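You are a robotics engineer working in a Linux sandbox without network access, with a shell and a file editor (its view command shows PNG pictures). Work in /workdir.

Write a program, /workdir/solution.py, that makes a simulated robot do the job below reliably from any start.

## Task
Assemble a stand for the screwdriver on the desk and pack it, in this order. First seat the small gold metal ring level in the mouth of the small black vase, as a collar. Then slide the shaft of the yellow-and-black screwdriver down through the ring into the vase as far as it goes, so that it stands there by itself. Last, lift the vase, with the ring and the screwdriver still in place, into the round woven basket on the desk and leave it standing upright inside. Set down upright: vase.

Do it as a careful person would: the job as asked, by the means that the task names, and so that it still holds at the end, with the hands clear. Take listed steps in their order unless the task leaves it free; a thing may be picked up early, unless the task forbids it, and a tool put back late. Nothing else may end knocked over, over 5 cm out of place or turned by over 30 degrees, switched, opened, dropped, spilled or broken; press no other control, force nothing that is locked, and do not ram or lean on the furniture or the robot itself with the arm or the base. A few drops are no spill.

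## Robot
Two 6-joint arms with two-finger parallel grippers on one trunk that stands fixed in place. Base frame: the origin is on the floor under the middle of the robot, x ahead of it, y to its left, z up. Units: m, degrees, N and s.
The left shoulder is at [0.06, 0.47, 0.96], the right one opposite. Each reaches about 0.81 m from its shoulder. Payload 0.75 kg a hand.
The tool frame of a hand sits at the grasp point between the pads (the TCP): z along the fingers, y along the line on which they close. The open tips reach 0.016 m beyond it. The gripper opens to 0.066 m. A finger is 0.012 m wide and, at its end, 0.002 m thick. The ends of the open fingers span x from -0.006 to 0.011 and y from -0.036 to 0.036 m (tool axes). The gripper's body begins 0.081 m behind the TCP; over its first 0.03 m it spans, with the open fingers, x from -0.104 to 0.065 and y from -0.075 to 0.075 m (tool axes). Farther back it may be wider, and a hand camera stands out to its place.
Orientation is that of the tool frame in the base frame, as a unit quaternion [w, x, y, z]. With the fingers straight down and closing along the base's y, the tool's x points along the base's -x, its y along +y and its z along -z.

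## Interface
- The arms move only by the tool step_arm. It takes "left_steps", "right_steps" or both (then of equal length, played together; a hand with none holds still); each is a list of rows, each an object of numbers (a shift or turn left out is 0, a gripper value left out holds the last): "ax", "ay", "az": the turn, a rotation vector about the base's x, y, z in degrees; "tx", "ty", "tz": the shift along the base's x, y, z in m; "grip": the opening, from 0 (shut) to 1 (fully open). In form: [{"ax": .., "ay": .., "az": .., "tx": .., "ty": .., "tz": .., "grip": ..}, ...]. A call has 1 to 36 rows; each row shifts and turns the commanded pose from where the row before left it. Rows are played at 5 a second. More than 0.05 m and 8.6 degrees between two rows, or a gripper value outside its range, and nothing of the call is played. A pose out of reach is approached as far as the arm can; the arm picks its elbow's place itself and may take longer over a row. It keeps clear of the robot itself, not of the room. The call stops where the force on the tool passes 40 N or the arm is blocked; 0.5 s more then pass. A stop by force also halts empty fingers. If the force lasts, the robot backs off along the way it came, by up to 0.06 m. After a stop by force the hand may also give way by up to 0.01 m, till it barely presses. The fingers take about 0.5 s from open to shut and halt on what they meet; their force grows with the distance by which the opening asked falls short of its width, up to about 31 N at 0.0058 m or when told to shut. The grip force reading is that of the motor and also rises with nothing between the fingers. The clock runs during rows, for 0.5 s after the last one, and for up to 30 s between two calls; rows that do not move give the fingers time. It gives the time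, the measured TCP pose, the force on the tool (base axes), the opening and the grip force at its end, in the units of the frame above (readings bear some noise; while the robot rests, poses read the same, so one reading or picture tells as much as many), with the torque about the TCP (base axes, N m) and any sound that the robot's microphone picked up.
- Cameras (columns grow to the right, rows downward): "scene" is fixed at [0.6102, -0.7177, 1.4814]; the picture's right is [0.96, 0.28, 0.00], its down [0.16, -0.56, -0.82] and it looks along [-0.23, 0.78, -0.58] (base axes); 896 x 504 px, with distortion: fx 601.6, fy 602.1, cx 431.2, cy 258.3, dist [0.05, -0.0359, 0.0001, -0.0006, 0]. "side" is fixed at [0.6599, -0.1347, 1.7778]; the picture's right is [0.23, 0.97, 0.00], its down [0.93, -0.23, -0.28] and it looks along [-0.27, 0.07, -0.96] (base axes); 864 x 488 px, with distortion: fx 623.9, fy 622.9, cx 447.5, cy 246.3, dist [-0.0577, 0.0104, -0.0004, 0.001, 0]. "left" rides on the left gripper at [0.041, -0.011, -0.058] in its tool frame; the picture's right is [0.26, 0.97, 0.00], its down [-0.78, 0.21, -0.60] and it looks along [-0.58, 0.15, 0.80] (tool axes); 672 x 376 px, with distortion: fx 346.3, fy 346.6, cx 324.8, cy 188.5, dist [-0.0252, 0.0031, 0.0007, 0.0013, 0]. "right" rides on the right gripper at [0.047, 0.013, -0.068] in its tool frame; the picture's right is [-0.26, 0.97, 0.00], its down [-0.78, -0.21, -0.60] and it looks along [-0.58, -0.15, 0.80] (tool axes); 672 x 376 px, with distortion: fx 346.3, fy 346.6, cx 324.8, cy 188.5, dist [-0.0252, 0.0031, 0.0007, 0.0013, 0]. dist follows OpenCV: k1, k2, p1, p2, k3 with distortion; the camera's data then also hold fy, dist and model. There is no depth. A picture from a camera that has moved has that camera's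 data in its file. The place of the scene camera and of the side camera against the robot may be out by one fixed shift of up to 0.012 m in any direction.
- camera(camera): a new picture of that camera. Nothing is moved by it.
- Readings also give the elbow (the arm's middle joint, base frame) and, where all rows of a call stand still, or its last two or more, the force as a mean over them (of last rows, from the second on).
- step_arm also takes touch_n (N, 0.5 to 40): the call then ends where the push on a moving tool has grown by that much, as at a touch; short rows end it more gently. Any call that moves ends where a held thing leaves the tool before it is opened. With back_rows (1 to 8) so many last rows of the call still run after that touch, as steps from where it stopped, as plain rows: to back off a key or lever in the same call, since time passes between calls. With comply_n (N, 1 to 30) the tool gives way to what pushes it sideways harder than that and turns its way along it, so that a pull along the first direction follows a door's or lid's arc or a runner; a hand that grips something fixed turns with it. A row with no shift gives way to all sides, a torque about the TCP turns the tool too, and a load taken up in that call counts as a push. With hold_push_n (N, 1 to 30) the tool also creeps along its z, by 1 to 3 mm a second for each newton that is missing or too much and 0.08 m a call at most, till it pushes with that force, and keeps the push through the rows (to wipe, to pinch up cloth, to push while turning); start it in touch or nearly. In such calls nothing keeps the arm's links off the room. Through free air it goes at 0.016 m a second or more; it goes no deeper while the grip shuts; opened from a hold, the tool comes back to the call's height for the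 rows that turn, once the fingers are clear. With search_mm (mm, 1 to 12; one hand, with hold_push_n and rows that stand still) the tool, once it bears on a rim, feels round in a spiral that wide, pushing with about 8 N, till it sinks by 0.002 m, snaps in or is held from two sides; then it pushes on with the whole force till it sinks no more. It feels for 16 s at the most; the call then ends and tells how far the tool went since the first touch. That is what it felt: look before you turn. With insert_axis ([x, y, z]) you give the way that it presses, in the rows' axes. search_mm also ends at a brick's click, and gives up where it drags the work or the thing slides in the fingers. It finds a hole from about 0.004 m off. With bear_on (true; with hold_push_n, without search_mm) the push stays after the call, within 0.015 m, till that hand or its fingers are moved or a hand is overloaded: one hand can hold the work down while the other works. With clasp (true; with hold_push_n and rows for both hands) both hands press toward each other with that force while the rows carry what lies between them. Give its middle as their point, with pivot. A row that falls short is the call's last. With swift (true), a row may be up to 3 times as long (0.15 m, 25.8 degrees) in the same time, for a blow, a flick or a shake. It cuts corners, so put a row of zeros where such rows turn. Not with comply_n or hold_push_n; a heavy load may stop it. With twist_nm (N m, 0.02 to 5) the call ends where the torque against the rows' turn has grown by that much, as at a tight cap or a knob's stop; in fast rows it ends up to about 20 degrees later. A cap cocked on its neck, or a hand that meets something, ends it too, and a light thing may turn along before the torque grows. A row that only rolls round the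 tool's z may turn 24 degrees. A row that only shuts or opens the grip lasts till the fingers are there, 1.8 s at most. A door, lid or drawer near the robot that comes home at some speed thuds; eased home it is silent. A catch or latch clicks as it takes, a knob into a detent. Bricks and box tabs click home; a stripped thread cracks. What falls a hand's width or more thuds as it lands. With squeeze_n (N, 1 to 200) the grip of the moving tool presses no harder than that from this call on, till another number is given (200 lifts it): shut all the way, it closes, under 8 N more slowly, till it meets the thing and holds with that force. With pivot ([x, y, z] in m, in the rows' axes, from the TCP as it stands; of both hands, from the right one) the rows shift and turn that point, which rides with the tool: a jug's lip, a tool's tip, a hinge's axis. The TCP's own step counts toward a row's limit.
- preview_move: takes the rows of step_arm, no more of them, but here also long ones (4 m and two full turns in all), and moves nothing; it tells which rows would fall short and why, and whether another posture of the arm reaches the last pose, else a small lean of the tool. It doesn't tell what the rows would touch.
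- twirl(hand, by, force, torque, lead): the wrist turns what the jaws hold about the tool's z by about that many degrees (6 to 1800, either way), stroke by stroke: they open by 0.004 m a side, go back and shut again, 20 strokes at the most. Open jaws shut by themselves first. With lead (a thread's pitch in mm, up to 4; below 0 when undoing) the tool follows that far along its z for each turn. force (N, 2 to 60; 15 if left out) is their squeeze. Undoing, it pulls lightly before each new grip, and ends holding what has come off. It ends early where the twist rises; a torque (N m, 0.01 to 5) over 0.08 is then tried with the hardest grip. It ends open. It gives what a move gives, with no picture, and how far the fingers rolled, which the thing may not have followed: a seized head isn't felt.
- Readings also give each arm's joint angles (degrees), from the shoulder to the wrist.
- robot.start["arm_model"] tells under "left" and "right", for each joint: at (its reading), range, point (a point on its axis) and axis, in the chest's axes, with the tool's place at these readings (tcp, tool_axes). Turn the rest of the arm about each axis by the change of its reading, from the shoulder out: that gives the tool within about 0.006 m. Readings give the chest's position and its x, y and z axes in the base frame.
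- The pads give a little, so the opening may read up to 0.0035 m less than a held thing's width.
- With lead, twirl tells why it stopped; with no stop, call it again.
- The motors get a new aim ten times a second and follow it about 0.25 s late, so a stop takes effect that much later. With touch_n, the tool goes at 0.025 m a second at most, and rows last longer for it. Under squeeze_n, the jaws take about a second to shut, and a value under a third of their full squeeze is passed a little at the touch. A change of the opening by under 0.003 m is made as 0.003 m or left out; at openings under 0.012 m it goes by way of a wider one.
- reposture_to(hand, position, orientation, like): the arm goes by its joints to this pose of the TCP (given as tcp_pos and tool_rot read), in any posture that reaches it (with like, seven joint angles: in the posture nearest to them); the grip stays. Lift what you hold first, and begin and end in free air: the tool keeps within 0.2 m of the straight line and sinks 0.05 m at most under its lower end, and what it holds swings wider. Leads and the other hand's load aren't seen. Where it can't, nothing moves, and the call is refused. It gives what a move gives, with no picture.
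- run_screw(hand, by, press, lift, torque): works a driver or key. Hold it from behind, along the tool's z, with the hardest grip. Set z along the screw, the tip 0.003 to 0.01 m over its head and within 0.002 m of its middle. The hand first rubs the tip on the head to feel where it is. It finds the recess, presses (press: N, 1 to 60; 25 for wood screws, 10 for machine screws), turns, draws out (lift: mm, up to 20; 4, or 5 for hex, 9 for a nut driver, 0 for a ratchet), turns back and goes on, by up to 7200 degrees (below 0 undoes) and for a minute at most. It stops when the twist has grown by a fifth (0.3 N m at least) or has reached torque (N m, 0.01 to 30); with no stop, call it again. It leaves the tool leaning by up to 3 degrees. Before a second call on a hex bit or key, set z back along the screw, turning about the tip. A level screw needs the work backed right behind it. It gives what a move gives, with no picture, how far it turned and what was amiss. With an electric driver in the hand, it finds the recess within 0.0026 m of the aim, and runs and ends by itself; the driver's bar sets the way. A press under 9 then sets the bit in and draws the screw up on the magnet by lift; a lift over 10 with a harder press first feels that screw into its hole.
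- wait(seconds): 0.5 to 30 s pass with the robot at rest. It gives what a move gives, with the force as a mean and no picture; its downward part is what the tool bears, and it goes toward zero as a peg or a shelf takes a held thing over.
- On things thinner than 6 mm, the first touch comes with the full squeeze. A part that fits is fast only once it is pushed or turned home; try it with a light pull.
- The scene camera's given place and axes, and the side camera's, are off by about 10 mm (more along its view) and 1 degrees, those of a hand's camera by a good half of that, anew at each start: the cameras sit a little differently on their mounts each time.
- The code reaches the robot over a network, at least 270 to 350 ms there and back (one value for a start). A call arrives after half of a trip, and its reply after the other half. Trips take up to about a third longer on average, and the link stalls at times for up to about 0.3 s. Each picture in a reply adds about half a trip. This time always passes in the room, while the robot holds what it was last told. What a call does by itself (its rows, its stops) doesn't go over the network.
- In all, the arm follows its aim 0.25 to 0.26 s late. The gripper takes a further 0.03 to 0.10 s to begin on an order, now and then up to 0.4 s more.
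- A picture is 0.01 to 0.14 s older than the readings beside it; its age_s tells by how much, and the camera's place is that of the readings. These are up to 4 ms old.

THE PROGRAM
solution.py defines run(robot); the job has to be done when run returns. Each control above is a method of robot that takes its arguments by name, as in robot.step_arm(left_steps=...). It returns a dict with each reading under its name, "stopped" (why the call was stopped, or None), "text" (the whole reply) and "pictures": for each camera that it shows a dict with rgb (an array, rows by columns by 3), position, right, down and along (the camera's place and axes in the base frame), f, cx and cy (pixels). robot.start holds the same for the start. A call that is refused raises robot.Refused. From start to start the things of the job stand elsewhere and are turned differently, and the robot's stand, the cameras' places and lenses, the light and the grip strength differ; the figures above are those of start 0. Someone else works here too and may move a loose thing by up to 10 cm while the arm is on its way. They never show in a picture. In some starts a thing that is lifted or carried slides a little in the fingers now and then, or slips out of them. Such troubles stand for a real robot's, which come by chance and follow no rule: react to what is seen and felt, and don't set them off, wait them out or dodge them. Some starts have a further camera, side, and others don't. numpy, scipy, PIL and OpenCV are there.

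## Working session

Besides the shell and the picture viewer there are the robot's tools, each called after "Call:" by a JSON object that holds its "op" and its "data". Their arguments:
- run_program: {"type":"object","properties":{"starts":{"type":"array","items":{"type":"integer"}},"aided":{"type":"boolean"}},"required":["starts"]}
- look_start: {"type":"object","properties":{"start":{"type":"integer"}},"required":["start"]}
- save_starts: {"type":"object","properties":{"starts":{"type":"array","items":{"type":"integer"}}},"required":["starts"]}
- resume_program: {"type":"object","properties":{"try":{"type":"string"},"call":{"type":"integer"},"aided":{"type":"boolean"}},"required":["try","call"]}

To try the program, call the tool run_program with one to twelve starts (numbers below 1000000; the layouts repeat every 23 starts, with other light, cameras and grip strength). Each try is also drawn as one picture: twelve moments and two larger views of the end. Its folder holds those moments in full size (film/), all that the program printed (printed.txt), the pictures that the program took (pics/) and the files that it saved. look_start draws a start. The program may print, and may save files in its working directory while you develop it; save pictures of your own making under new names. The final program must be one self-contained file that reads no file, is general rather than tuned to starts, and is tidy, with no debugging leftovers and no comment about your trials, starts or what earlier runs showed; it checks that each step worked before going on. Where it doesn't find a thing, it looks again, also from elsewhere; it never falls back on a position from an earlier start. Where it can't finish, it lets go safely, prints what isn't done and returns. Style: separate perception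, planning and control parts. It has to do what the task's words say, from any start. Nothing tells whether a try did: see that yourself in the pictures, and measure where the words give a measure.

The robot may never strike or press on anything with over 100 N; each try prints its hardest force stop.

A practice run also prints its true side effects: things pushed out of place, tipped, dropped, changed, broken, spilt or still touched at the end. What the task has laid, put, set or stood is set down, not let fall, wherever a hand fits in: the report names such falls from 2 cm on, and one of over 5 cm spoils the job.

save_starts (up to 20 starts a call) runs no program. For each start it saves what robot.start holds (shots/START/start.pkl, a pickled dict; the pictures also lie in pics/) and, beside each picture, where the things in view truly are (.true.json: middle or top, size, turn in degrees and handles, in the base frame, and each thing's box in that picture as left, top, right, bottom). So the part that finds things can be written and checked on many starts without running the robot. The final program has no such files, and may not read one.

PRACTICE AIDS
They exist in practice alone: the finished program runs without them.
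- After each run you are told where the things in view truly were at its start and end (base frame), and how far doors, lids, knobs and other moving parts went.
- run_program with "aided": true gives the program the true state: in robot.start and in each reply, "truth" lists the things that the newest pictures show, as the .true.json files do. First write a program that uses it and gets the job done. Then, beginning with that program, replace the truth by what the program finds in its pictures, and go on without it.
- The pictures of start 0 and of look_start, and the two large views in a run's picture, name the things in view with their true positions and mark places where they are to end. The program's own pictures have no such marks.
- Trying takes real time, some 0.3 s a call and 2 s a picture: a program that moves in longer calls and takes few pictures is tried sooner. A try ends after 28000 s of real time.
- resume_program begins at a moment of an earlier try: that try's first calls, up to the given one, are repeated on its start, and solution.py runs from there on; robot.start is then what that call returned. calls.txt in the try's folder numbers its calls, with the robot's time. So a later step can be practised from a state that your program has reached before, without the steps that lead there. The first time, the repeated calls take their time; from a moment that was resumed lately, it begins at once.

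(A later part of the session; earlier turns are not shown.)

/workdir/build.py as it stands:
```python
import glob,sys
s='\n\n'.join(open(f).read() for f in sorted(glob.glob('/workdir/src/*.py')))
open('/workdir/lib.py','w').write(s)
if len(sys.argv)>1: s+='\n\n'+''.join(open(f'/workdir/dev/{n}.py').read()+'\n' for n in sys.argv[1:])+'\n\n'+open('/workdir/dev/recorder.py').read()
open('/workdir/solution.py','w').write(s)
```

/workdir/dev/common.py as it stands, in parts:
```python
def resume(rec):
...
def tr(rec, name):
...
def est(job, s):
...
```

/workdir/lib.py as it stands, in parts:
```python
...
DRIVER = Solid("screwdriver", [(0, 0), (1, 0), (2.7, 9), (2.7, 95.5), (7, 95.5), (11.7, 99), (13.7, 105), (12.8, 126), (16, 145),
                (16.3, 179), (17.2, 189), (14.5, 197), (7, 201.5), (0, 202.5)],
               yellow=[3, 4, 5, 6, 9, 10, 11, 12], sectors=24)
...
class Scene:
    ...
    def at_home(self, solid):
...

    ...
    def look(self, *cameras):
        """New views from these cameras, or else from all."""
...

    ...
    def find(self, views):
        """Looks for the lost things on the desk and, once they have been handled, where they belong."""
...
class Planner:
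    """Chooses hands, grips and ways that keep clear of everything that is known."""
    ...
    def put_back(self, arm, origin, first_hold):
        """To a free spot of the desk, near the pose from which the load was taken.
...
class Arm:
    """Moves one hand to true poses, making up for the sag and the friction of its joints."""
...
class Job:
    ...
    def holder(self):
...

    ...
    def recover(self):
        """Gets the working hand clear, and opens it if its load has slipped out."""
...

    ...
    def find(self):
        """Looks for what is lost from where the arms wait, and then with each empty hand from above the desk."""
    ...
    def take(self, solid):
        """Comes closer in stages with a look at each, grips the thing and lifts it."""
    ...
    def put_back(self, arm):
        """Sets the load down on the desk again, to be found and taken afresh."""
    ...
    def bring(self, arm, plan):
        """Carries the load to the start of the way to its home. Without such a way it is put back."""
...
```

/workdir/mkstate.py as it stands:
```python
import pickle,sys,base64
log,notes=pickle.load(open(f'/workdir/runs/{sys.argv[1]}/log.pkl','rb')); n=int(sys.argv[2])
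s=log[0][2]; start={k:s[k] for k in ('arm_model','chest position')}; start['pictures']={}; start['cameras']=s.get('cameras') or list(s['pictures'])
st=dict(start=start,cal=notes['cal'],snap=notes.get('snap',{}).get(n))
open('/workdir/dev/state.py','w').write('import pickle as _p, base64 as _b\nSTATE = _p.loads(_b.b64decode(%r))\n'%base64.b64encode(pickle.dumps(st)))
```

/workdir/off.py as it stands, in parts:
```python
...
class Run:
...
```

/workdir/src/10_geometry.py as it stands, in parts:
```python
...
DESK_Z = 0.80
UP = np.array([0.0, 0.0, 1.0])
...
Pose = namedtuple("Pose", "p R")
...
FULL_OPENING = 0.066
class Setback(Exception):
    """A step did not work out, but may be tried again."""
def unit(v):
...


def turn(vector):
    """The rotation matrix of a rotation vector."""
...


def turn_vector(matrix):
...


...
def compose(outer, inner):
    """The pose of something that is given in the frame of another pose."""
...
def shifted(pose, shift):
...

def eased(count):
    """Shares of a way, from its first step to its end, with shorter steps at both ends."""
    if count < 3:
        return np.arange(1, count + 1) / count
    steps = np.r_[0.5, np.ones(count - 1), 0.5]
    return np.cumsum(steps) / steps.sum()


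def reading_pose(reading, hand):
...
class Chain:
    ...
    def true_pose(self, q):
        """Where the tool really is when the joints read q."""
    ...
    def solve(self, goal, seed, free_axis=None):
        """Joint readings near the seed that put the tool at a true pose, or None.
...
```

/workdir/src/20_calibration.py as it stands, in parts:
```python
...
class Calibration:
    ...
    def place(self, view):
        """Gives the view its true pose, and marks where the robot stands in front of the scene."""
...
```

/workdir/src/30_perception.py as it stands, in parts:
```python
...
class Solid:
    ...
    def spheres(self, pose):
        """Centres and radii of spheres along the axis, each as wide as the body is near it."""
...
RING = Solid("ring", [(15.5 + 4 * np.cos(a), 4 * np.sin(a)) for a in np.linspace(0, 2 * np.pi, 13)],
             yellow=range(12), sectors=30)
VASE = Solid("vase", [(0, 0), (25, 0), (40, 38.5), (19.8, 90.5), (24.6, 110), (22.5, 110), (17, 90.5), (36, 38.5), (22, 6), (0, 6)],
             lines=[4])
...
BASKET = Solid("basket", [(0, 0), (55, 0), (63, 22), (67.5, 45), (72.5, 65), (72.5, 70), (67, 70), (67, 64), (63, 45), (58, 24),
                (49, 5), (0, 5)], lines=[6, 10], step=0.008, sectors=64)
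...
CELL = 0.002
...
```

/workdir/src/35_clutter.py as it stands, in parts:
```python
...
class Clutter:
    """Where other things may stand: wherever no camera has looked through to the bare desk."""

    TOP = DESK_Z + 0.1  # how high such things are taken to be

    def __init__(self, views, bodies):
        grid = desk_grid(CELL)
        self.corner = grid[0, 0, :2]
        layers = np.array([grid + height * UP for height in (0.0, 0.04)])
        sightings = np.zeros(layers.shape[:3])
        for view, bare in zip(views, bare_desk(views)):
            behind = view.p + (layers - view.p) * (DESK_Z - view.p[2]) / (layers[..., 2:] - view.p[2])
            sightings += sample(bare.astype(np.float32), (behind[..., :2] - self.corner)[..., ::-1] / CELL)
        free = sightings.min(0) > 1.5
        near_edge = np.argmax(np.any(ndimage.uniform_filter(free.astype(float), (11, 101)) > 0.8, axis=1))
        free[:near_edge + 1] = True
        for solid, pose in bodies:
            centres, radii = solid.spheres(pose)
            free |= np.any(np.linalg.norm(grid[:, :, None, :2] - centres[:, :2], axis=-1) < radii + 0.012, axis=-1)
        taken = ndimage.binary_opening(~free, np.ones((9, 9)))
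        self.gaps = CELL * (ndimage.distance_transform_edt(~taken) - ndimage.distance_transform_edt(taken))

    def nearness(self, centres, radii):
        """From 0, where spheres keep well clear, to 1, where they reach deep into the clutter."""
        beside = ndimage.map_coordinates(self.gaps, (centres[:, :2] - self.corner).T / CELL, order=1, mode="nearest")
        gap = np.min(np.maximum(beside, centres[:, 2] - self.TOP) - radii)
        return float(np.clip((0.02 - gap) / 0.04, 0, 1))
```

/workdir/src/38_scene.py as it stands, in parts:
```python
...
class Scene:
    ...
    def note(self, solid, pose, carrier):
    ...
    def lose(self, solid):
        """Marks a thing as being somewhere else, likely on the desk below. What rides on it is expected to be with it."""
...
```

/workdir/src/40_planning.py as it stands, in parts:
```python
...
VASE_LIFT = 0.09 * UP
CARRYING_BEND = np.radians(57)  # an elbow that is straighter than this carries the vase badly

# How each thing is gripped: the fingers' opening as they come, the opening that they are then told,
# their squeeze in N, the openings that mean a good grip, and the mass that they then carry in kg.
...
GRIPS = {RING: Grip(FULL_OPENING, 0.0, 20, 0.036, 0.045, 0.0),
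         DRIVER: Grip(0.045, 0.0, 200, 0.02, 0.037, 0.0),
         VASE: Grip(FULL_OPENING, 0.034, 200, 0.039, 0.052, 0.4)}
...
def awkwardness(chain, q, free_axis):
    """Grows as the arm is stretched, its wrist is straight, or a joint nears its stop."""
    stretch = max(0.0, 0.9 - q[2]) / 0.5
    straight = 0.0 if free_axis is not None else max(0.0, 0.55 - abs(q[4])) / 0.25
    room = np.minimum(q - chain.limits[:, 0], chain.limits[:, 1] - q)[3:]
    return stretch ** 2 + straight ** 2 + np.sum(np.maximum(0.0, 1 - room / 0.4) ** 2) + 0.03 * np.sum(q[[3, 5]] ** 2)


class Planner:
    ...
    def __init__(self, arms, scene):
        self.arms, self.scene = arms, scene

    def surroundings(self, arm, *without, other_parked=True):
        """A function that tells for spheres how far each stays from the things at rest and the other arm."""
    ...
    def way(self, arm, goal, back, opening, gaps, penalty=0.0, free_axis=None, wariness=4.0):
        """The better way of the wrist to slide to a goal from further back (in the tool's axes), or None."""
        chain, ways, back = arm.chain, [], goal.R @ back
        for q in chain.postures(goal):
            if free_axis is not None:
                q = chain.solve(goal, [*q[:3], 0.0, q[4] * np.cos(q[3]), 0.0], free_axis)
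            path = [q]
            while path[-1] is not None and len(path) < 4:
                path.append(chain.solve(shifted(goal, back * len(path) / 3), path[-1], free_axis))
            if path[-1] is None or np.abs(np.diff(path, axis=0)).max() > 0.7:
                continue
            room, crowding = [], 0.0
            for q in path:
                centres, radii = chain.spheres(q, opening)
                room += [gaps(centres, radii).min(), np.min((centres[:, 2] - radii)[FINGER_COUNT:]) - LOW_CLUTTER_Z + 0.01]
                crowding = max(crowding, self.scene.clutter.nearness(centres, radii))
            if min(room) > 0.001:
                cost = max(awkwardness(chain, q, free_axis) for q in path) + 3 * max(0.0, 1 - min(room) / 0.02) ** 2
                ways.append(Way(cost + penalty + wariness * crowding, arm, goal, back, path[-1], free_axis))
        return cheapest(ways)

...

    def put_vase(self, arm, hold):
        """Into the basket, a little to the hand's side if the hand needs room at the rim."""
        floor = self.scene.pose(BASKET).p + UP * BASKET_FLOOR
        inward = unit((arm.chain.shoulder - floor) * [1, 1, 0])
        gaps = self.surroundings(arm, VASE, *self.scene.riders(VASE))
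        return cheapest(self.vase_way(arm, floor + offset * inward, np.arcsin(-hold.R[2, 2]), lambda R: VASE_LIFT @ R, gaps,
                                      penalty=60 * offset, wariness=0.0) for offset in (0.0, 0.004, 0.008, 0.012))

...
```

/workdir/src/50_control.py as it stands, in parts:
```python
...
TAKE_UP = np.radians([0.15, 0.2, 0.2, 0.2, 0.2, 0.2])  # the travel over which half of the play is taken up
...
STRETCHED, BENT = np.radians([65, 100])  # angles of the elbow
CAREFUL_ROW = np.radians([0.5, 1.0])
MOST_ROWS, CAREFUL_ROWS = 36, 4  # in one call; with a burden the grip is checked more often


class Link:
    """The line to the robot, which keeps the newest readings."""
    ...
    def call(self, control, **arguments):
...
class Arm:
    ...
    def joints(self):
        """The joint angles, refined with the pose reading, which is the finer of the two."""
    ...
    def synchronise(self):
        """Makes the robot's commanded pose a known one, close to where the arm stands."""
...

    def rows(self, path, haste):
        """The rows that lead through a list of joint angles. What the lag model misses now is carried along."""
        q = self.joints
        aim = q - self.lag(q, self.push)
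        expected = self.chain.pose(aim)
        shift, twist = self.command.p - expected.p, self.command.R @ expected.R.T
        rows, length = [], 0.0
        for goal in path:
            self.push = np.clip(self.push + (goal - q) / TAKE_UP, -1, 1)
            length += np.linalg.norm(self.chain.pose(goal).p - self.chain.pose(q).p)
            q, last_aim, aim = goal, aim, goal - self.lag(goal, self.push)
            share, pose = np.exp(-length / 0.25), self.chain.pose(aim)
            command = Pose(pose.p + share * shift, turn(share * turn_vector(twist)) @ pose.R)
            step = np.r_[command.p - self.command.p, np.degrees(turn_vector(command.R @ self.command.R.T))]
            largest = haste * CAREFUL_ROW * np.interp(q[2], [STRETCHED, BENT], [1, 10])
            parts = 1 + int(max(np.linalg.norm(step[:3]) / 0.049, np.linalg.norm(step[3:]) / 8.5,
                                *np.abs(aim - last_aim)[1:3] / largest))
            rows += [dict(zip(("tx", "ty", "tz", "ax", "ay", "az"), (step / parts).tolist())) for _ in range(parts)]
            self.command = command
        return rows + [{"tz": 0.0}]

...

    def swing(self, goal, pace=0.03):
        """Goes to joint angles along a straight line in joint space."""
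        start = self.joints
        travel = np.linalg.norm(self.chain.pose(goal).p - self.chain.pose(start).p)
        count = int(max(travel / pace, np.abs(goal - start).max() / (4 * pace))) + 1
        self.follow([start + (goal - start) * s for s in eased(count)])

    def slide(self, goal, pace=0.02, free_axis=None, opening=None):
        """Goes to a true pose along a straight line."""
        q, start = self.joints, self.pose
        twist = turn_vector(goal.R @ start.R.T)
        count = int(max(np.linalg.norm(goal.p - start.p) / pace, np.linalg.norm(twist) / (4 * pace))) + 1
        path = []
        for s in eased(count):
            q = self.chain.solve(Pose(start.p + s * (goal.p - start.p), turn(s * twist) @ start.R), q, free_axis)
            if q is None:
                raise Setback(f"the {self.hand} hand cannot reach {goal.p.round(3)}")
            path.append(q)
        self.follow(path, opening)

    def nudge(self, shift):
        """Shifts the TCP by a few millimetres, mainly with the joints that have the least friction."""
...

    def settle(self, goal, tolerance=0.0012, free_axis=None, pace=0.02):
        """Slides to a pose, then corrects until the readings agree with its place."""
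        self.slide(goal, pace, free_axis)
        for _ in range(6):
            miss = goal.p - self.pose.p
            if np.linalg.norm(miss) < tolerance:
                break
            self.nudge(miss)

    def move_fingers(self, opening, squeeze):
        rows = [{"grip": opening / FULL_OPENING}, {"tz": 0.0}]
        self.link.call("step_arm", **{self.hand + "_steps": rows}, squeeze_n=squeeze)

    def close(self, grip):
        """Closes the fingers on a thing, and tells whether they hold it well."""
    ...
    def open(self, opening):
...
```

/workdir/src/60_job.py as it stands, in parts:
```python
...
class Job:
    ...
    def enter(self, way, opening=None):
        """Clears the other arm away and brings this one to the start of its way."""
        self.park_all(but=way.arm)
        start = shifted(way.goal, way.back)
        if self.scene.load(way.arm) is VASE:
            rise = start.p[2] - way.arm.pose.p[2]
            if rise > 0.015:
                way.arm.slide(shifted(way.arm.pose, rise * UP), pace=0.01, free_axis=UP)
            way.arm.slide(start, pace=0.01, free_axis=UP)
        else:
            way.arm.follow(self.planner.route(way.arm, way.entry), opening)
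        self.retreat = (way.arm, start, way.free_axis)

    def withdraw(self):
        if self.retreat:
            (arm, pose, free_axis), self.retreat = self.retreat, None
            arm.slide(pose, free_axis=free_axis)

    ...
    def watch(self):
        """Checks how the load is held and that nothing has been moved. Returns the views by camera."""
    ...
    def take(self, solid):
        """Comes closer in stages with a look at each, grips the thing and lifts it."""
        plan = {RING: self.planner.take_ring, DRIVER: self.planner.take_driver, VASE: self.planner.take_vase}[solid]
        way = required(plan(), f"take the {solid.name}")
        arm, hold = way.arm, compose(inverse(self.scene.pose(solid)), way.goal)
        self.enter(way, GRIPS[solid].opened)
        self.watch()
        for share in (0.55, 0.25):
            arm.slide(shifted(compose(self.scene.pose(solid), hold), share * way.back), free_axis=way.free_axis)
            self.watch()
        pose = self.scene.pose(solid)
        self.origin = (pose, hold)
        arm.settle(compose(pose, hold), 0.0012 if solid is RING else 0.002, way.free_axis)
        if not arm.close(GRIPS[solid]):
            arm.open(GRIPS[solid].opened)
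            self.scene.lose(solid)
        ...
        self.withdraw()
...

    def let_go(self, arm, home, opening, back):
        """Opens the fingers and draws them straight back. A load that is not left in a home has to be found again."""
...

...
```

View /workdir/v/m.png

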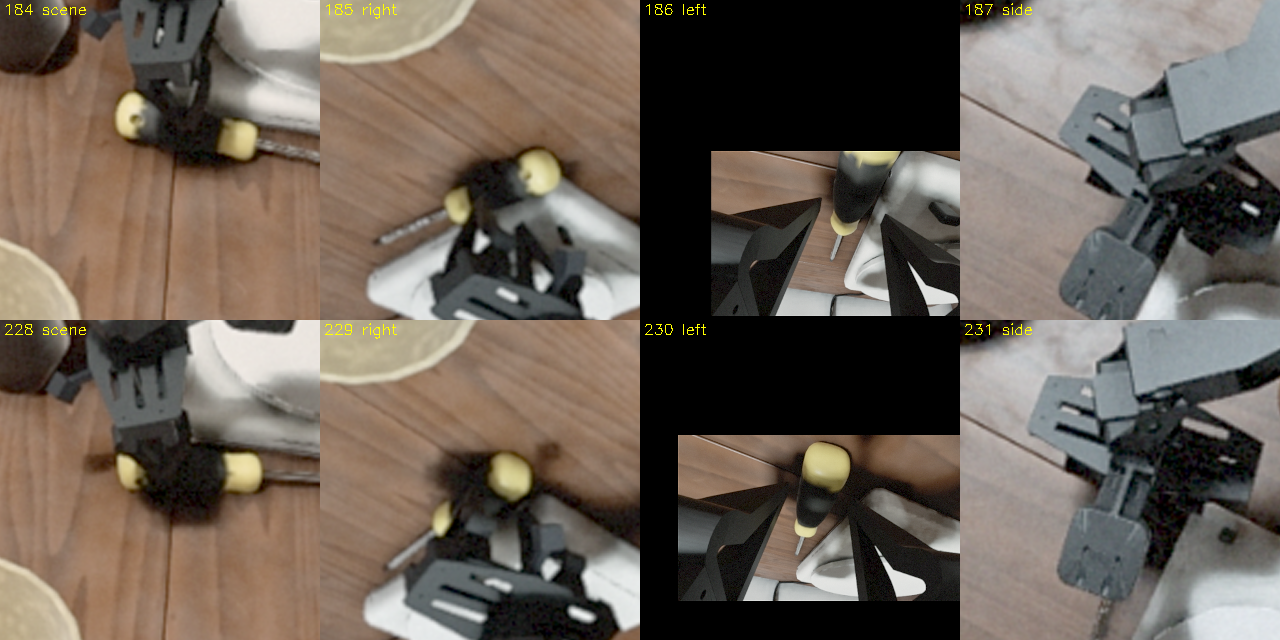

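```bash
cd /workdir && cat > ed.py <<'EOF'
def sub(path, old, new):
    s=open(path).read(); assert s.count(old)==1, (path, s.count(old), old); open(path,'w').write(s.replace(old,new))
def span(path, a, b, new):
    s=open(path).read(); i=s.index(a); j=s.index(b,i) if b else len(s); open(path,'w').write(s[:i]+new+s[j:])
G,K,V,U,S,P,C,J=['src/'+n for n in '10_geometry.py 20_calibration.py 30_perception.py 35_clutter.py 38_scene.py 40_planning.py 50_control.py 60_job.py'.split()]
EOF
python3 t4.py base > /tmp/base_before.txt; python3 - <<'EOF'
from ed import *
sub(G,'''def eased(count):''','''def between(start, goal, share):
    return Pose(start.p + share * (goal.p - start.p), turn(share * turn_vector(goal.R @ start.R.T)) @ start.R)


def apart(one, other):
    """The distance and the angle between two poses."""
    return np.linalg.norm(one.p - other.p), np.linalg.norm(turn_vector(one.R @ other.R.T))


def eased(count):''')

sub(C,'''MOST_ROWS, CAREFUL_ROWS = 36, 4  # in one call; with a burden the grip is checked more often
''','''MOST_ROWS, CAREFUL_ROWS = 36, 4  # in one call; with a burden the grip is checked more often
# A hand is held up if it trails its command by more than MOST_LAG, or ends more than MOST_MISS from its goal.
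MOST_LAG, MOST_MISS = 0.08, 0.025
''')
span(C,'    def rows(self, path, haste):','    def swing(','''    def commands(self, path, haste):
        """The poses to command for going through a list of joint angles. What the lag model misses now is carried along."""
        q = self.joints
        aim = q - self.lag(q, self.push)
        expected = self.chain.pose(aim)
        shift, twist = self.command.p - expected.p, turn_vector(self.command.R @ expected.R.T)
        commands, last, length = [], self.command, 0.0
        for goal in path:
            self.push = np.clip(self.push + (goal - q) / TAKE_UP, -1, 1)
            length += np.linalg.norm(self.chain.pose(goal).p - self.chain.pose(q).p)
            q, last_aim, aim = goal, aim, goal - self.lag(goal, self.push)
            share, pose = np.exp(-length / 0.25), self.chain.pose(aim)
            command = Pose(pose.p + share * shift, turn(share * twist) @ pose.R)
            distance, angle = apart(last, command)
            largest = haste * CAREFUL_ROW * np.interp(q[2], [STRETCHED, BENT], [1, 10])
            parts = 1 + int(max(distance / 0.049, np.degrees(angle) / 8.5, *np.abs(aim - last_aim)[1:3] / largest))
            commands += [between(last, command, (part + 1) / parts) for part in range(parts)]
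            last = command
        return commands + [last]

    def row_to(self, command):
        step = np.r_[command.p - self.command.p, np.degrees(turn_vector(command.R @ self.command.R.T))]
        self.command = command
        return dict(zip(("tx", "ty", "tz", "ax", "ay", "az"), step.round(9).tolist()))

    def play(self, commands, opening):
        """Plays commands in as many calls as it takes, and tells whether all went smoothly."""
        size = CAREFUL_ROWS if self.burden else MOST_ROWS
        for first in range(0, len(commands), size):
            rows = [self.row_to(command) for command in commands[first:first + size]]
            if opening is not None and first == 0:
                rows[0]["grip"] = opening / FULL_OPENING
            reply = self.link.call("step_arm", **{self.hand + "_steps": rows})
            lag = np.linalg.norm(self.command.p - reading_pose(reply, self.hand).p)
            if reply["stopped"] or lag > MOST_LAG or self.has_lost_load:
                return False
        return True

    def follow(self, path, opening=None):
        """Goes through a list of joint angles. After a halt that friction may explain it goes on with more care."""
        goal = self.chain.true_pose(path[-1])
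        for haste in (1 if self.burden else 10, 0.7, 0.4):
            if self.play(self.commands(path, haste), opening) and np.linalg.norm(goal.p - self.pose.p) < MOST_MISS:
                return
            self.synchronise()
            if self.has_lost_load:
                raise Setback(f"the load has slipped out of the {self.hand} hand")
            if self.joints[2] > (STRETCHED + BENT) / 2 or len(path) < 2:
                break
            path = path[np.argmin(np.linalg.norm(np.array(path) - self.joints, axis=1)):]
        raise Setback(f"the {self.hand} arm was held up")

''')
span(C,'        twist = turn_vector(goal.R @ start.R.T)','            if q is None','''        distance, angle = apart(start, goal)
        path = []
        for share in eased(int(max(distance / pace, angle / (4 * pace))) + 1):
            q = self.chain.solve(between(start, goal, share), q, free_axis)
''')
sub(C,'''cannot reach {goal.p.round(3)}")''','''cannot reach its goal")''')
span(C,'    def settle(','    def move_fingers','''    def settle(self, goal, tolerance=0.0012, free_axis=None):
        """Slides to a pose, then corrects until the readings agree with its place."""
        self.slide(goal, free_axis=free_axis)
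        for _ in range(6):
            miss = goal.p - self.pose.p
            if np.linalg.norm(miss) < tolerance:
                break
            self.nudge(miss)
            if np.linalg.norm(goal.p - self.pose.p) > max(0.008, 0.8 * np.linalg.norm(miss)):
                raise Setback(f"something is in the way of the {self.hand} hand")

''')

sub(U,'''    TOP = DESK_Z + 0.1  # how high such things are taken to be
''','''    LOW, HIGH = DESK_Z + 0.03, DESK_Z + 0.1  # such things reach at least the one height, and may reach the other
''')
span(U,'    def nearness(',None,'''    def nearness(self, centres, radii):
        """From 0, where spheres keep well clear, by 1, where they may well touch, to 4, where they surely do."""
        beside = ndimage.map_coordinates(self.gaps, (centres[:, :2] - self.corner).T / CELL, order=1, mode="nearest")
        low, high = (np.min(np.maximum(beside, centres[:, 2] - top) - radii) for top in (self.LOW, self.HIGH))
        return float(np.interp(high, [-0.02, 0.02], [1, 0]) + np.interp(low, [-0.02, 0.005], [3, 0]))
''')

sub(P,'''CARRYING_BEND = np.radians(57)  # an elbow that is straighter than this carries the vase badly
''','''CARRYING_BEND = np.radians(57)  # an elbow that is straighter than this carries the vase badly
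LIFTING_REACH = 0.67  # farther out than this the shoulder may stall if it lifts the vase straight up
''')
sub(P,'''    stretch = max(0.0, 0.9 - q[2]) / 0.5
''','''    stretch = max(0.0, (0.9 - q[2]) / 0.5, (0.78 - q[2]) / 0.11)
''')
sub(P,'''        self.arms, self.scene = arms, scene
''','''        self.arms, self.scene = arms, scene
        self.failures = []  # poses at which a hand has failed to get a grip
''')
sub(P,'''        chain, ways, back = arm.chain, [], goal.R @ back
''','''        chain, ways, back = arm.chain, [], goal.R @ back
        penalty += 6 * sum(np.dot(apart(goal, failure), [1, 0.03]) < 0.018 for failure in self.failures)
''')
sub(P,'''    def put_vase(self, arm, hold):''','''    def lift_vase(self, arm, height):
        """The poses by which the hand raises the vase to a height. A stretched arm first draws it in on a shallow ramp."""
        pose, vase, gaps = arm.pose, self.scene.pose(VASE), self.surroundings(arm)
        inward, onward = ((place - pose.p) * [1, 1, 0] for place in (arm.chain.shoulder, self.scene.pose(BASKET).p))
        excess, poses = np.linalg.norm(inward) - LIFTING_REACH, []
        if excess > 0.015 and height - pose.p[2] > 0.015:
            courses = [unit(unit(inward) + share * unit(onward)) for share in (3.0, 0.9, 0.0)]
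            ramps = [(course + 0.4 * UP) * excess / (course @ unit(inward)) for course in courses if course @ unit(inward) > 0.6]
            ramps = [ramp for ramp in ramps if gaps(*VASE.spheres(shifted(vase, ramp))).min() > 0.005]
            if ramps:
                ramp = min(ramps, key=lambda ramp: round(self.scene.clutter.nearness(*VASE.spheres(shifted(vase, ramp))), 1))
                pose = shifted(pose, ramp)
                poses.append(pose)
        if height - pose.p[2] > 0.015:
            poses.append(shifted(pose, (height - pose.p[2]) * UP))
        return poses

    def put_vase(self, arm, hold):''')

span(J,'''            rise = start.p[2] - way.arm.pose.p[2]''','''            way.arm.slide(start''','''            self.lift_vase(way.arm, start.p[2])
''')
sub(J,'''    def withdraw(self):''','''    def lift_vase(self, arm, height):
        for pose in self.planner.lift_vase(arm, height):
            arm.slide(pose, pace=0.01, free_axis=UP)

    def withdraw(self):''')
span(J,'''        arm.settle(compose(pose, hold), 0.0012''','''    def let_go(''','''        goal = compose(pose, hold)
        self.planner.failures.append(goal)  # until the grip has proved good
        arm.settle(goal, 0.0012 if solid is RING else 0.002, way.free_axis)
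        if not arm.close(GRIPS[solid]):
            arm.open(GRIPS[solid].opened)
            self.scene.lose(solid)
            raise Setback(f"the fingers did not get a good grip on the {solid.name}")
        self.planner.failures.pop()
        aside = arm.pose.R[:, 1] * (arm.pose.R[:, 1] @ (arm.pose.p - goal.p))
        self.scene.note(solid, shifted(pose, aside), arm)
        if solid is VASE:
            self.retreat = None
            self.lift_vase(arm, arm.pose.p[2] + VASE_LIFT[2])
        else:
            self.retreat = (arm, shifted(arm.pose, way.back), None)
            self.withdraw()
        self.watch()

''')
EOF
python3 build.py log && python3 t4.py base > /tmp/base_after.txt; cat /tmp/base_after.txt | cut -c1-130; diff /tmp/base_before.txt /tmp/base_after.txt | grep '^<' | cut -c1-130
```

```text
0 [0.42 0.08] ring l 1.3 t20 press l 0.0 | drv 3.0 t28 r-12 a0.143 put r 0.2 e49,54 | vase r 1.0 p30 put 0.0 e84,119
1 [0.37 0.18] ring l 0.0 t-0 press l 0.0 | drv 0.3 t18 r0 a0.139 put r 0.7 e42,40 | vase r 1.2 p30 put 0.0 e61,130
2 [0.37 0.13] ring l 0.3 t10 press l 0.0 | drv 0.2 t18 r0 a0.139 put r 0.1 e51,55 | vase r 1.0 p30 put 0.0 e78,131
3 [0.37 0.13] ring l 0.3 t10 press l 0.0 | drv 0.7 t18 r0 a0.119 put r 0.3 e57,54 | vase r 1.0 p30 put 0.0 e78,128
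4 [0.32 0.18] ring l 0.0 t-0 press l 0.0 | drv 1.3 t18 r-7 a0.120 put l 0.2 e52,93 | vase r 1.0 p30 put 0.0 e69,128
5 [0.32 0.18] ring l 0.0 t-0 press l 0.0 | drv 1.1 t18 r-7 a0.140 put l 0.1 e57,99 | vase r 1.0 p30 put 0.0 e69,117
6 [0.37 0.13] ring l 0.3 t10 press l 0.0 | drv 2.1 t18 r-7 a0.140 put r 0.1 e48,53 | vase r 1.0 p30 put 0.0 e78,125
7 [0.37 0.18] ring l 0.0 t-0 press l 0.0 | drv 1.6 t18 r-13 a0.141 put l 0.1 e60,89 | vase r 1.2 p30 put 0.0 e61,119
8 [0.37 0.13] ring l 0.3 t10 press l 0.0 | drv 3.5 t28 r-12 a0.143 put r 0.2 e53,49 | vase r 1.0 p30 put 0.0 e78,118
9 [0.37 0.13] ring l 0.3 t10 press l 0.0 | drv 0.9 t18 r0 a0.163 put r 0.2 e59,56 | vase r 1.0 p30 put 0.0 e78,112
10 [0.37 0.13] ring l 0.3 t10 press l 0.0 | drv 3.0 t28 r-12 a0.143 put r 0.2 e53,49 | vase r 1.0 p30 put 0.0 e78,122
11 [0.37 0.13] ring l 0.3 t10 press l 0.0 | drv 0.5 t18 r-7 a0.140 put r 0.1 e48,53 | vase r 1.0 p30 put 0.0 e78,131
12 [0.42 0.13] ring l 0.3 t10 press l 0.0 | drv 2.8 t18 r7 a0.120 put r 0.3 e54,57 | vase r 1.0 p30 put 0.0 e69,119
13 [0.37 0.13] ring l 0.3 t10 press l 0.0 | drv 0.7 t18 r0 a0.163 put r 0.2 e59,56 | vase r 1.0 p30 put 0.0 e78,106
14 [0.37 0.18] ring l 0.0 t-0 press l 0.0 | drv 1.7 t28 r-6 a0.141 put l 0.1 e60,83 | vase r 1.2 p30 put 0.0 e61,115
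15 [0.37 0.13] ring l 0.3 t10 press l 0.0 | drv 0.0 t18 r0 a0.139 put r 0.1 e51,55 | vase r 1.0 p30 put 0.0 e78,135
16 [0.37 0.13] ring l 0.3 t10 press l 0.0 | drv 0.0 t18 r0 a0.139 put r 0.1 e51,55 | vase r 1.0 p30 put 0.0 e78,134
17 [0.32 0.18] ring l 0.0 t-0 press l 0.0 | drv 0.7 t18 r0 a0.119 put r 0.3 e52,52 | vase r 1.0 p30 put 0.0 e69,130
18 [0.42 0.18] ring l 0.3 t10 press l 0.0 | drv 1.8 t18 r13 a0.141 put r 1.6 e58,37 | vase l 1.7 p30 put 0.0 e133,57
19 [0.32 0.18] ring l 0.0 t-0 press l 0.0 | drv 0.0 t18 r0 a0.139 put r 0.2 e57,48 | vase r 1.0 p30 put 0.0 e69,134
20 [0.37 0.08] ring l 0.7 t10 press l 0.0 | drv 1.3 t18 r-7 a0.164 put r 0.1 e67,58 | vase r 1.0 p30 put 0.0 e92,121
21 [0.37 0.08] ring l 0.7 t10 press l 0.0 | drv 0.7 t18 r0 a0.163 put r 0.1 e73,61 | vase r 1.0 p30 put 0.0 e92,117
22 [0.32 0.18] ring l 0.0 t-0 press l 0.0 | drv 1.1 t18 r-7 a0.120 put l 0.2 e52,93 | vase r 1.0 p30 put 0.0 e69,128
< 1 [0.37 0.18] ring l 0.0 t-0 press l 0.0 | drv 0.2 t18 r0 a0.139 put r 0.3 e42,40 | vase r 1.2 p30 put 0.0 e61,130
< 6 [0.37 0.13] ring l 0.3 t10 press l 0.0 | drv 1.7 t18 r-7 a0.120 put r 0.2 e40,57 | vase r 1.0 p30 put 0.0 e78,125
< 7 [0.37 0.18] ring l 0.0 t-0 press l 0.0 | drv 1.5 t18 r-7 a0.140 put l 0.1 e42,87 | vase r 1.2 p30 put 0.0 e61,119
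< 12 [0.42 0.13] ring l 0.3 t10 press l 0.0 | drv 1.9 t18 r0 a0.119 put r 0.3 e37,51 | vase r 1.0 p30 put 0.0 e69,119
< 18 [0.42 0.18] ring l 0.3 t10 press l 0.0 | drv 1.1 t18 r7 a0.140 put r 0.7 e41,31 | vase l 1.7 p30 put 0.0 e133,57
< 20 [0.37 0.08] ring l 0.4 t10 press l 0.0 | drv 1.3 t18 r-7 a0.164 put r 0.1 e67,58 | vase r 1.0 p30 put 0.0 e92,121
< 21 [0.37 0.08] ring l 0.4 t10 press l 0.0 | drv 0.7 t18 r0 a0.163 put r 0.1 e73,61 | vase r 1.0 p30 put 0.0 e92,117
```

```bash
cd /workdir
cat > dev/loop.py <<'EOF'
def main(rec):
    job = resume(rec); job.ring_is_level = True; arm = job.arms["right"]
    rec.wait(seconds=WAIT)
    for k in range(5):
        try:
            job.recover()
            if job.scene.lost: job.find()
            if not job.scene.at_home(DRIVER): print("driver not home"); break
            if not job.holder(): job.take(VASE)
            job.bring(job.holder(), job.planner.put_vase); job.watch()
            print(k, "carried", len(rec.log), est(job, VASE), tr(rec, "vase"))
            job.put_back(job.holder())
        except Setback as e:
            job.scene.look("scene"); print(k, len(rec.log), e, arm.pose.p, tr(rec, "vase"))
            if "found" in str(e): break
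    print("stops", [(i, x["stopped"][30:60]) for i, (n, k, x) in enumerate(rec.log) if x.get("stopped")], "syncs", sum(n == "reposture_to" for n, k, x in rec.log))
WAIT = 1.0
EOF
python3 mkstate.py 032_start60 158 && python3 build.py state common loop
```

```text
(no output)
```

Call:
{"op": "resume_program", "data": {"try": "032_start60", "call": 158, "aided": true}}

```text
start 60: the program ran to its end; ended at 451 s after 138 calls; force stops 0; side effects: none; picture: runs/036_start60/film.png
truly, at the start (base frame, m): throwing ring middle [0.4, 0.06, 0.805], turned 0.0 degrees; clay vase middle [0.37, 0.18, 0.855], turned 0.0 degrees; cross screwdriver middle [0.53, -0.02, 0.815], turned 0.0 degrees; coiled basket middle [0.469, -0.144, 0.835], turned -175.0 degrees; display turntable switch middle [0.486, 0.16, 0.846], turned to -0.0 degrees (shut 0.0, open 36.0); clay hen middle [0.38, 0.34, 0.848], turned -90.0 degrees; voice fader middle [0.402, -0.27, 0.85], slid to 0.0 (shut 0.0, open 0.064); keys fader middle [0.402, -0.326, 0.85], slid to 0.0 (shut 0.0, open 0.064); voice bass knob middle [0.51, -0.27, 0.85], turned to 130.0 degrees (shut 0.0, open 260.0); display turntable plate middle [0.61, 0.23, 0.841], turned to 0.0 degrees (shut 0.0, open 360.0); display turntable middle [0.59, 0.23, 0.817], turned -90.0 degrees; tape fader middle [0.402, -0.382, 0.85], slid to 0.0 (shut 0.0, open 0.064); voice treble knob middle [0.562, -0.27, 0.85], turned to 130.0 degrees (shut 0.0, open 260.0)
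truly, at the end (base frame, m): throwing ring middle [0.372, 0.136, 0.908], turned 28.0 degrees; clay vase middle [0.372, 0.136, 0.855], turned -8.0 degrees; cross screwdriver middle [0.368, 0.137, 0.909], turned 132.0 degrees; coiled basket middle [0.469, -0.144, 0.835], turned -175.0 degrees; voice fader middle [0.402, -0.27, 0.85], slid to 0.0 (shut 0.0, open 0.064); keys fader middle [0.402, -0.326, 0.85], slid to 0.0 (shut 0.0, open 0.064); tape fader middle [0.402, -0.382, 0.85], slid to 0.0 (shut 0.0, open 0.064); clay hen middle [0.38, 0.34, 0.848], turned -90.0 degrees; main fader middle [0.402, -0.438, 0.85], slid to 0.0 (shut 0.0, open 0.064); voice bass knob middle [0.51, -0.27, 0.85], turned to 130.0 degrees (shut 0.0, open 260.0); keys bass knob middle [0.51, -0.326, 0.85], turned to 130.0 degrees (shut 0.0, open 260.0); record button middle [0.41, -0.495, 0.844], slid to -0.0 (shut 0.0, open 0.003); tape bass knob middle [0.51, -0.382, 0.85], turned to 130.0 degrees (shut 0.0, open 260.0); display turntable switch middle [0.486, 0.16, 0.846], turned to -0.0 degrees (shut 0.0, open 36.0); sound mixer middle [0.51, -0.38, 0.946], turned -90.0 degrees; main bass knob middle [0.51, -0.438, 0.85], turned to 130.0 degrees (shut 0.0, open 260.0)
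truly, parts that move: display turntable switch turns from 0 (shut) to 36 (open) degrees: -0 at the start, -0 to -0 on the way, -0 at the end; voice fader slides from 0 (shut) to 64 (open) mm: 0 at the start, 0 to 0 on the way, 0 at the end; keys fader slides from 0 (shut) to 64 (open) mm: 0 at the start, 0 to 0 on the way, 0 at the end; voice bass knob turns from 0 (shut) to 260 (open) degrees: 130 at the start, 130 to 130 on the way, 130 at the end; display turntable plate turns from 0 (shut) to 360 (open) degrees: 0 at the start, 0 to 0 on the way, 0 at the end; tape fader slides from 0 (shut) to 64 (open) mm: 0 at the start, 0 to 0 on the way, 0 at the end; voice treble knob turns from 0 (shut) to 260 (open) degrees: 130 at the start, 130 to 130 on the way, 130 at the end; main fader slides from 0 (shut) to 64 (open) mm: 0 at the start, 0 to 0 on the way, 0 at the end
0 31 the load has slipped out of the right hand [0.3827 0.1193 0.9598] vase [0.376, 0.141, 0.856] tilt 1
1 carried 76 vase [ 0.4653 -0.1478  0.9483] 2 vase [0.464, -0.144, 0.948] tilt 1
2 100 the screwdriver is not seen in the vase [ 0.2045 -0.2596  1.1218] vase [0.372, 0.136, 0.855] tilt 0
3 139 the screwdriver cannot be found [ 0.2074 -0.2588  1.1205] vase [0.372, 0.136, 0.855] tilt 0
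stops [(28, ' the held thing left the tool;')] syncs 3
```

```bash
cd /workdir
sed -n 60,80p off.py; python3 - <<'EOF'
from off import *
r=Run('036_start60')
for i in (34,35,38,40,94,96,99,100,104,138):
    print(i,r.log[i][0],[(n[:4],c,np.round(p[0],3).tolist()) for n,c,p in r.notes['snap'].get(i,[])])
EOF
```

```text
    sc.arms={h:SnapArm(h,r.chains[h],reading_joints(rd,h),rd[h+'_gripper_width']) for h in HANDS}
    named={s.name:s for s in GUESSES}|sc.arms|{None:None}
    for n,c,p in r.notes['snap'][i]: sc.carriers[named[n]],sc.places[named[n]]=named[c],Pose(*p); sc.lost.discard(named[n])
    return sc
def groups(r):
    "lists of consecutive pictures"
    G=[]
    for v in r.views:
        if G and v.i-G[-1][-1].i<=1: G[-1].append(v)
        else: G.append([v])
    return G
34 camera [('bask', None, [0.468, -0.147, 0.801]), ('vase', None, [0.383, 0.119, 0.8]), ('ring', 'vase', [-0.001, -0.001, 0.11]), ('scre', 'vase', [-0.006, -0.002, 0.012])]
35 camera [('bask', None, [0.468, -0.147, 0.801]), ('vase', None, [0.383, 0.119, 0.8]), ('ring', 'vase', [-0.001, -0.001, 0.11]), ('scre', 'vase', [-0.006, -0.002, 0.012])]
38 step_arm [('bask', None, [0.468, -0.147, 0.801]), ('vase', None, [0.378, 0.14, 0.8]), ('ring', 'vase', [-0.001, -0.001, 0.11]), ('scre', 'vase', [-0.01, 0.006, 0.013])]
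40 camera [('bask', None, [0.468, -0.147, 0.801]), ('vase', None, [0.378, 0.14, 0.8]), ('ring', 'vase', [-0.001, -0.001, 0.11]), ('scre', 'vase', [-0.01, 0.006, 0.013])]
94 step_arm [('bask', None, [0.468, -0.146, 0.801]), ('vase', None, [0.38, 0.141, 0.8]), ('ring', 'vase', [-0.001, -0.001, 0.11]), ('scre', 'vase', [-0.01, 0.006, 0.013])]
96 camera [('bask', None, [0.468, -0.146, 0.801]), ('vase', None, [0.38, 0.141, 0.8]), ('ring', 'vase', [-0.001, -0.001, 0.11]), ('scre', 'vase', [-0.01, 0.006, 0.013])]
99 camera [('bask', None, [0.468, -0.146, 0.801]), ('vase', None, [0.305, -0.306, 0.8]), ('ring', 'vase', [-0.001, -0.001, 0.11]), ('scre', None, [0.294, -0.3, 0.8])]
100 camera [('bask', None, [0.468, -0.146, 0.801]), ('vase', None, [0.305, -0.306, 0.8]), ('ring', 'vase', [-0.001, -0.001, 0.11]), ('scre', None, [0.294, -0.3, 0.8])]
104 step_arm [('bask', None, [0.468, -0.146, 0.8]), ('vase', None, [0.256, -0.186, 0.8]), ('ring', 'vase', [-0.001, -0.001, 0.11]), ('scre', None, [0.294, -0.3, 0.8])]
138 camera [('bask', None, [0.468, -0.146, 0.8]), ('vase', None, [0.256, -0.186, 0.8]), ('ring', 'vase', [-0.001, -0.001, 0.11]), ('scre', None, [0.294, -0.3, 0.8])]
```

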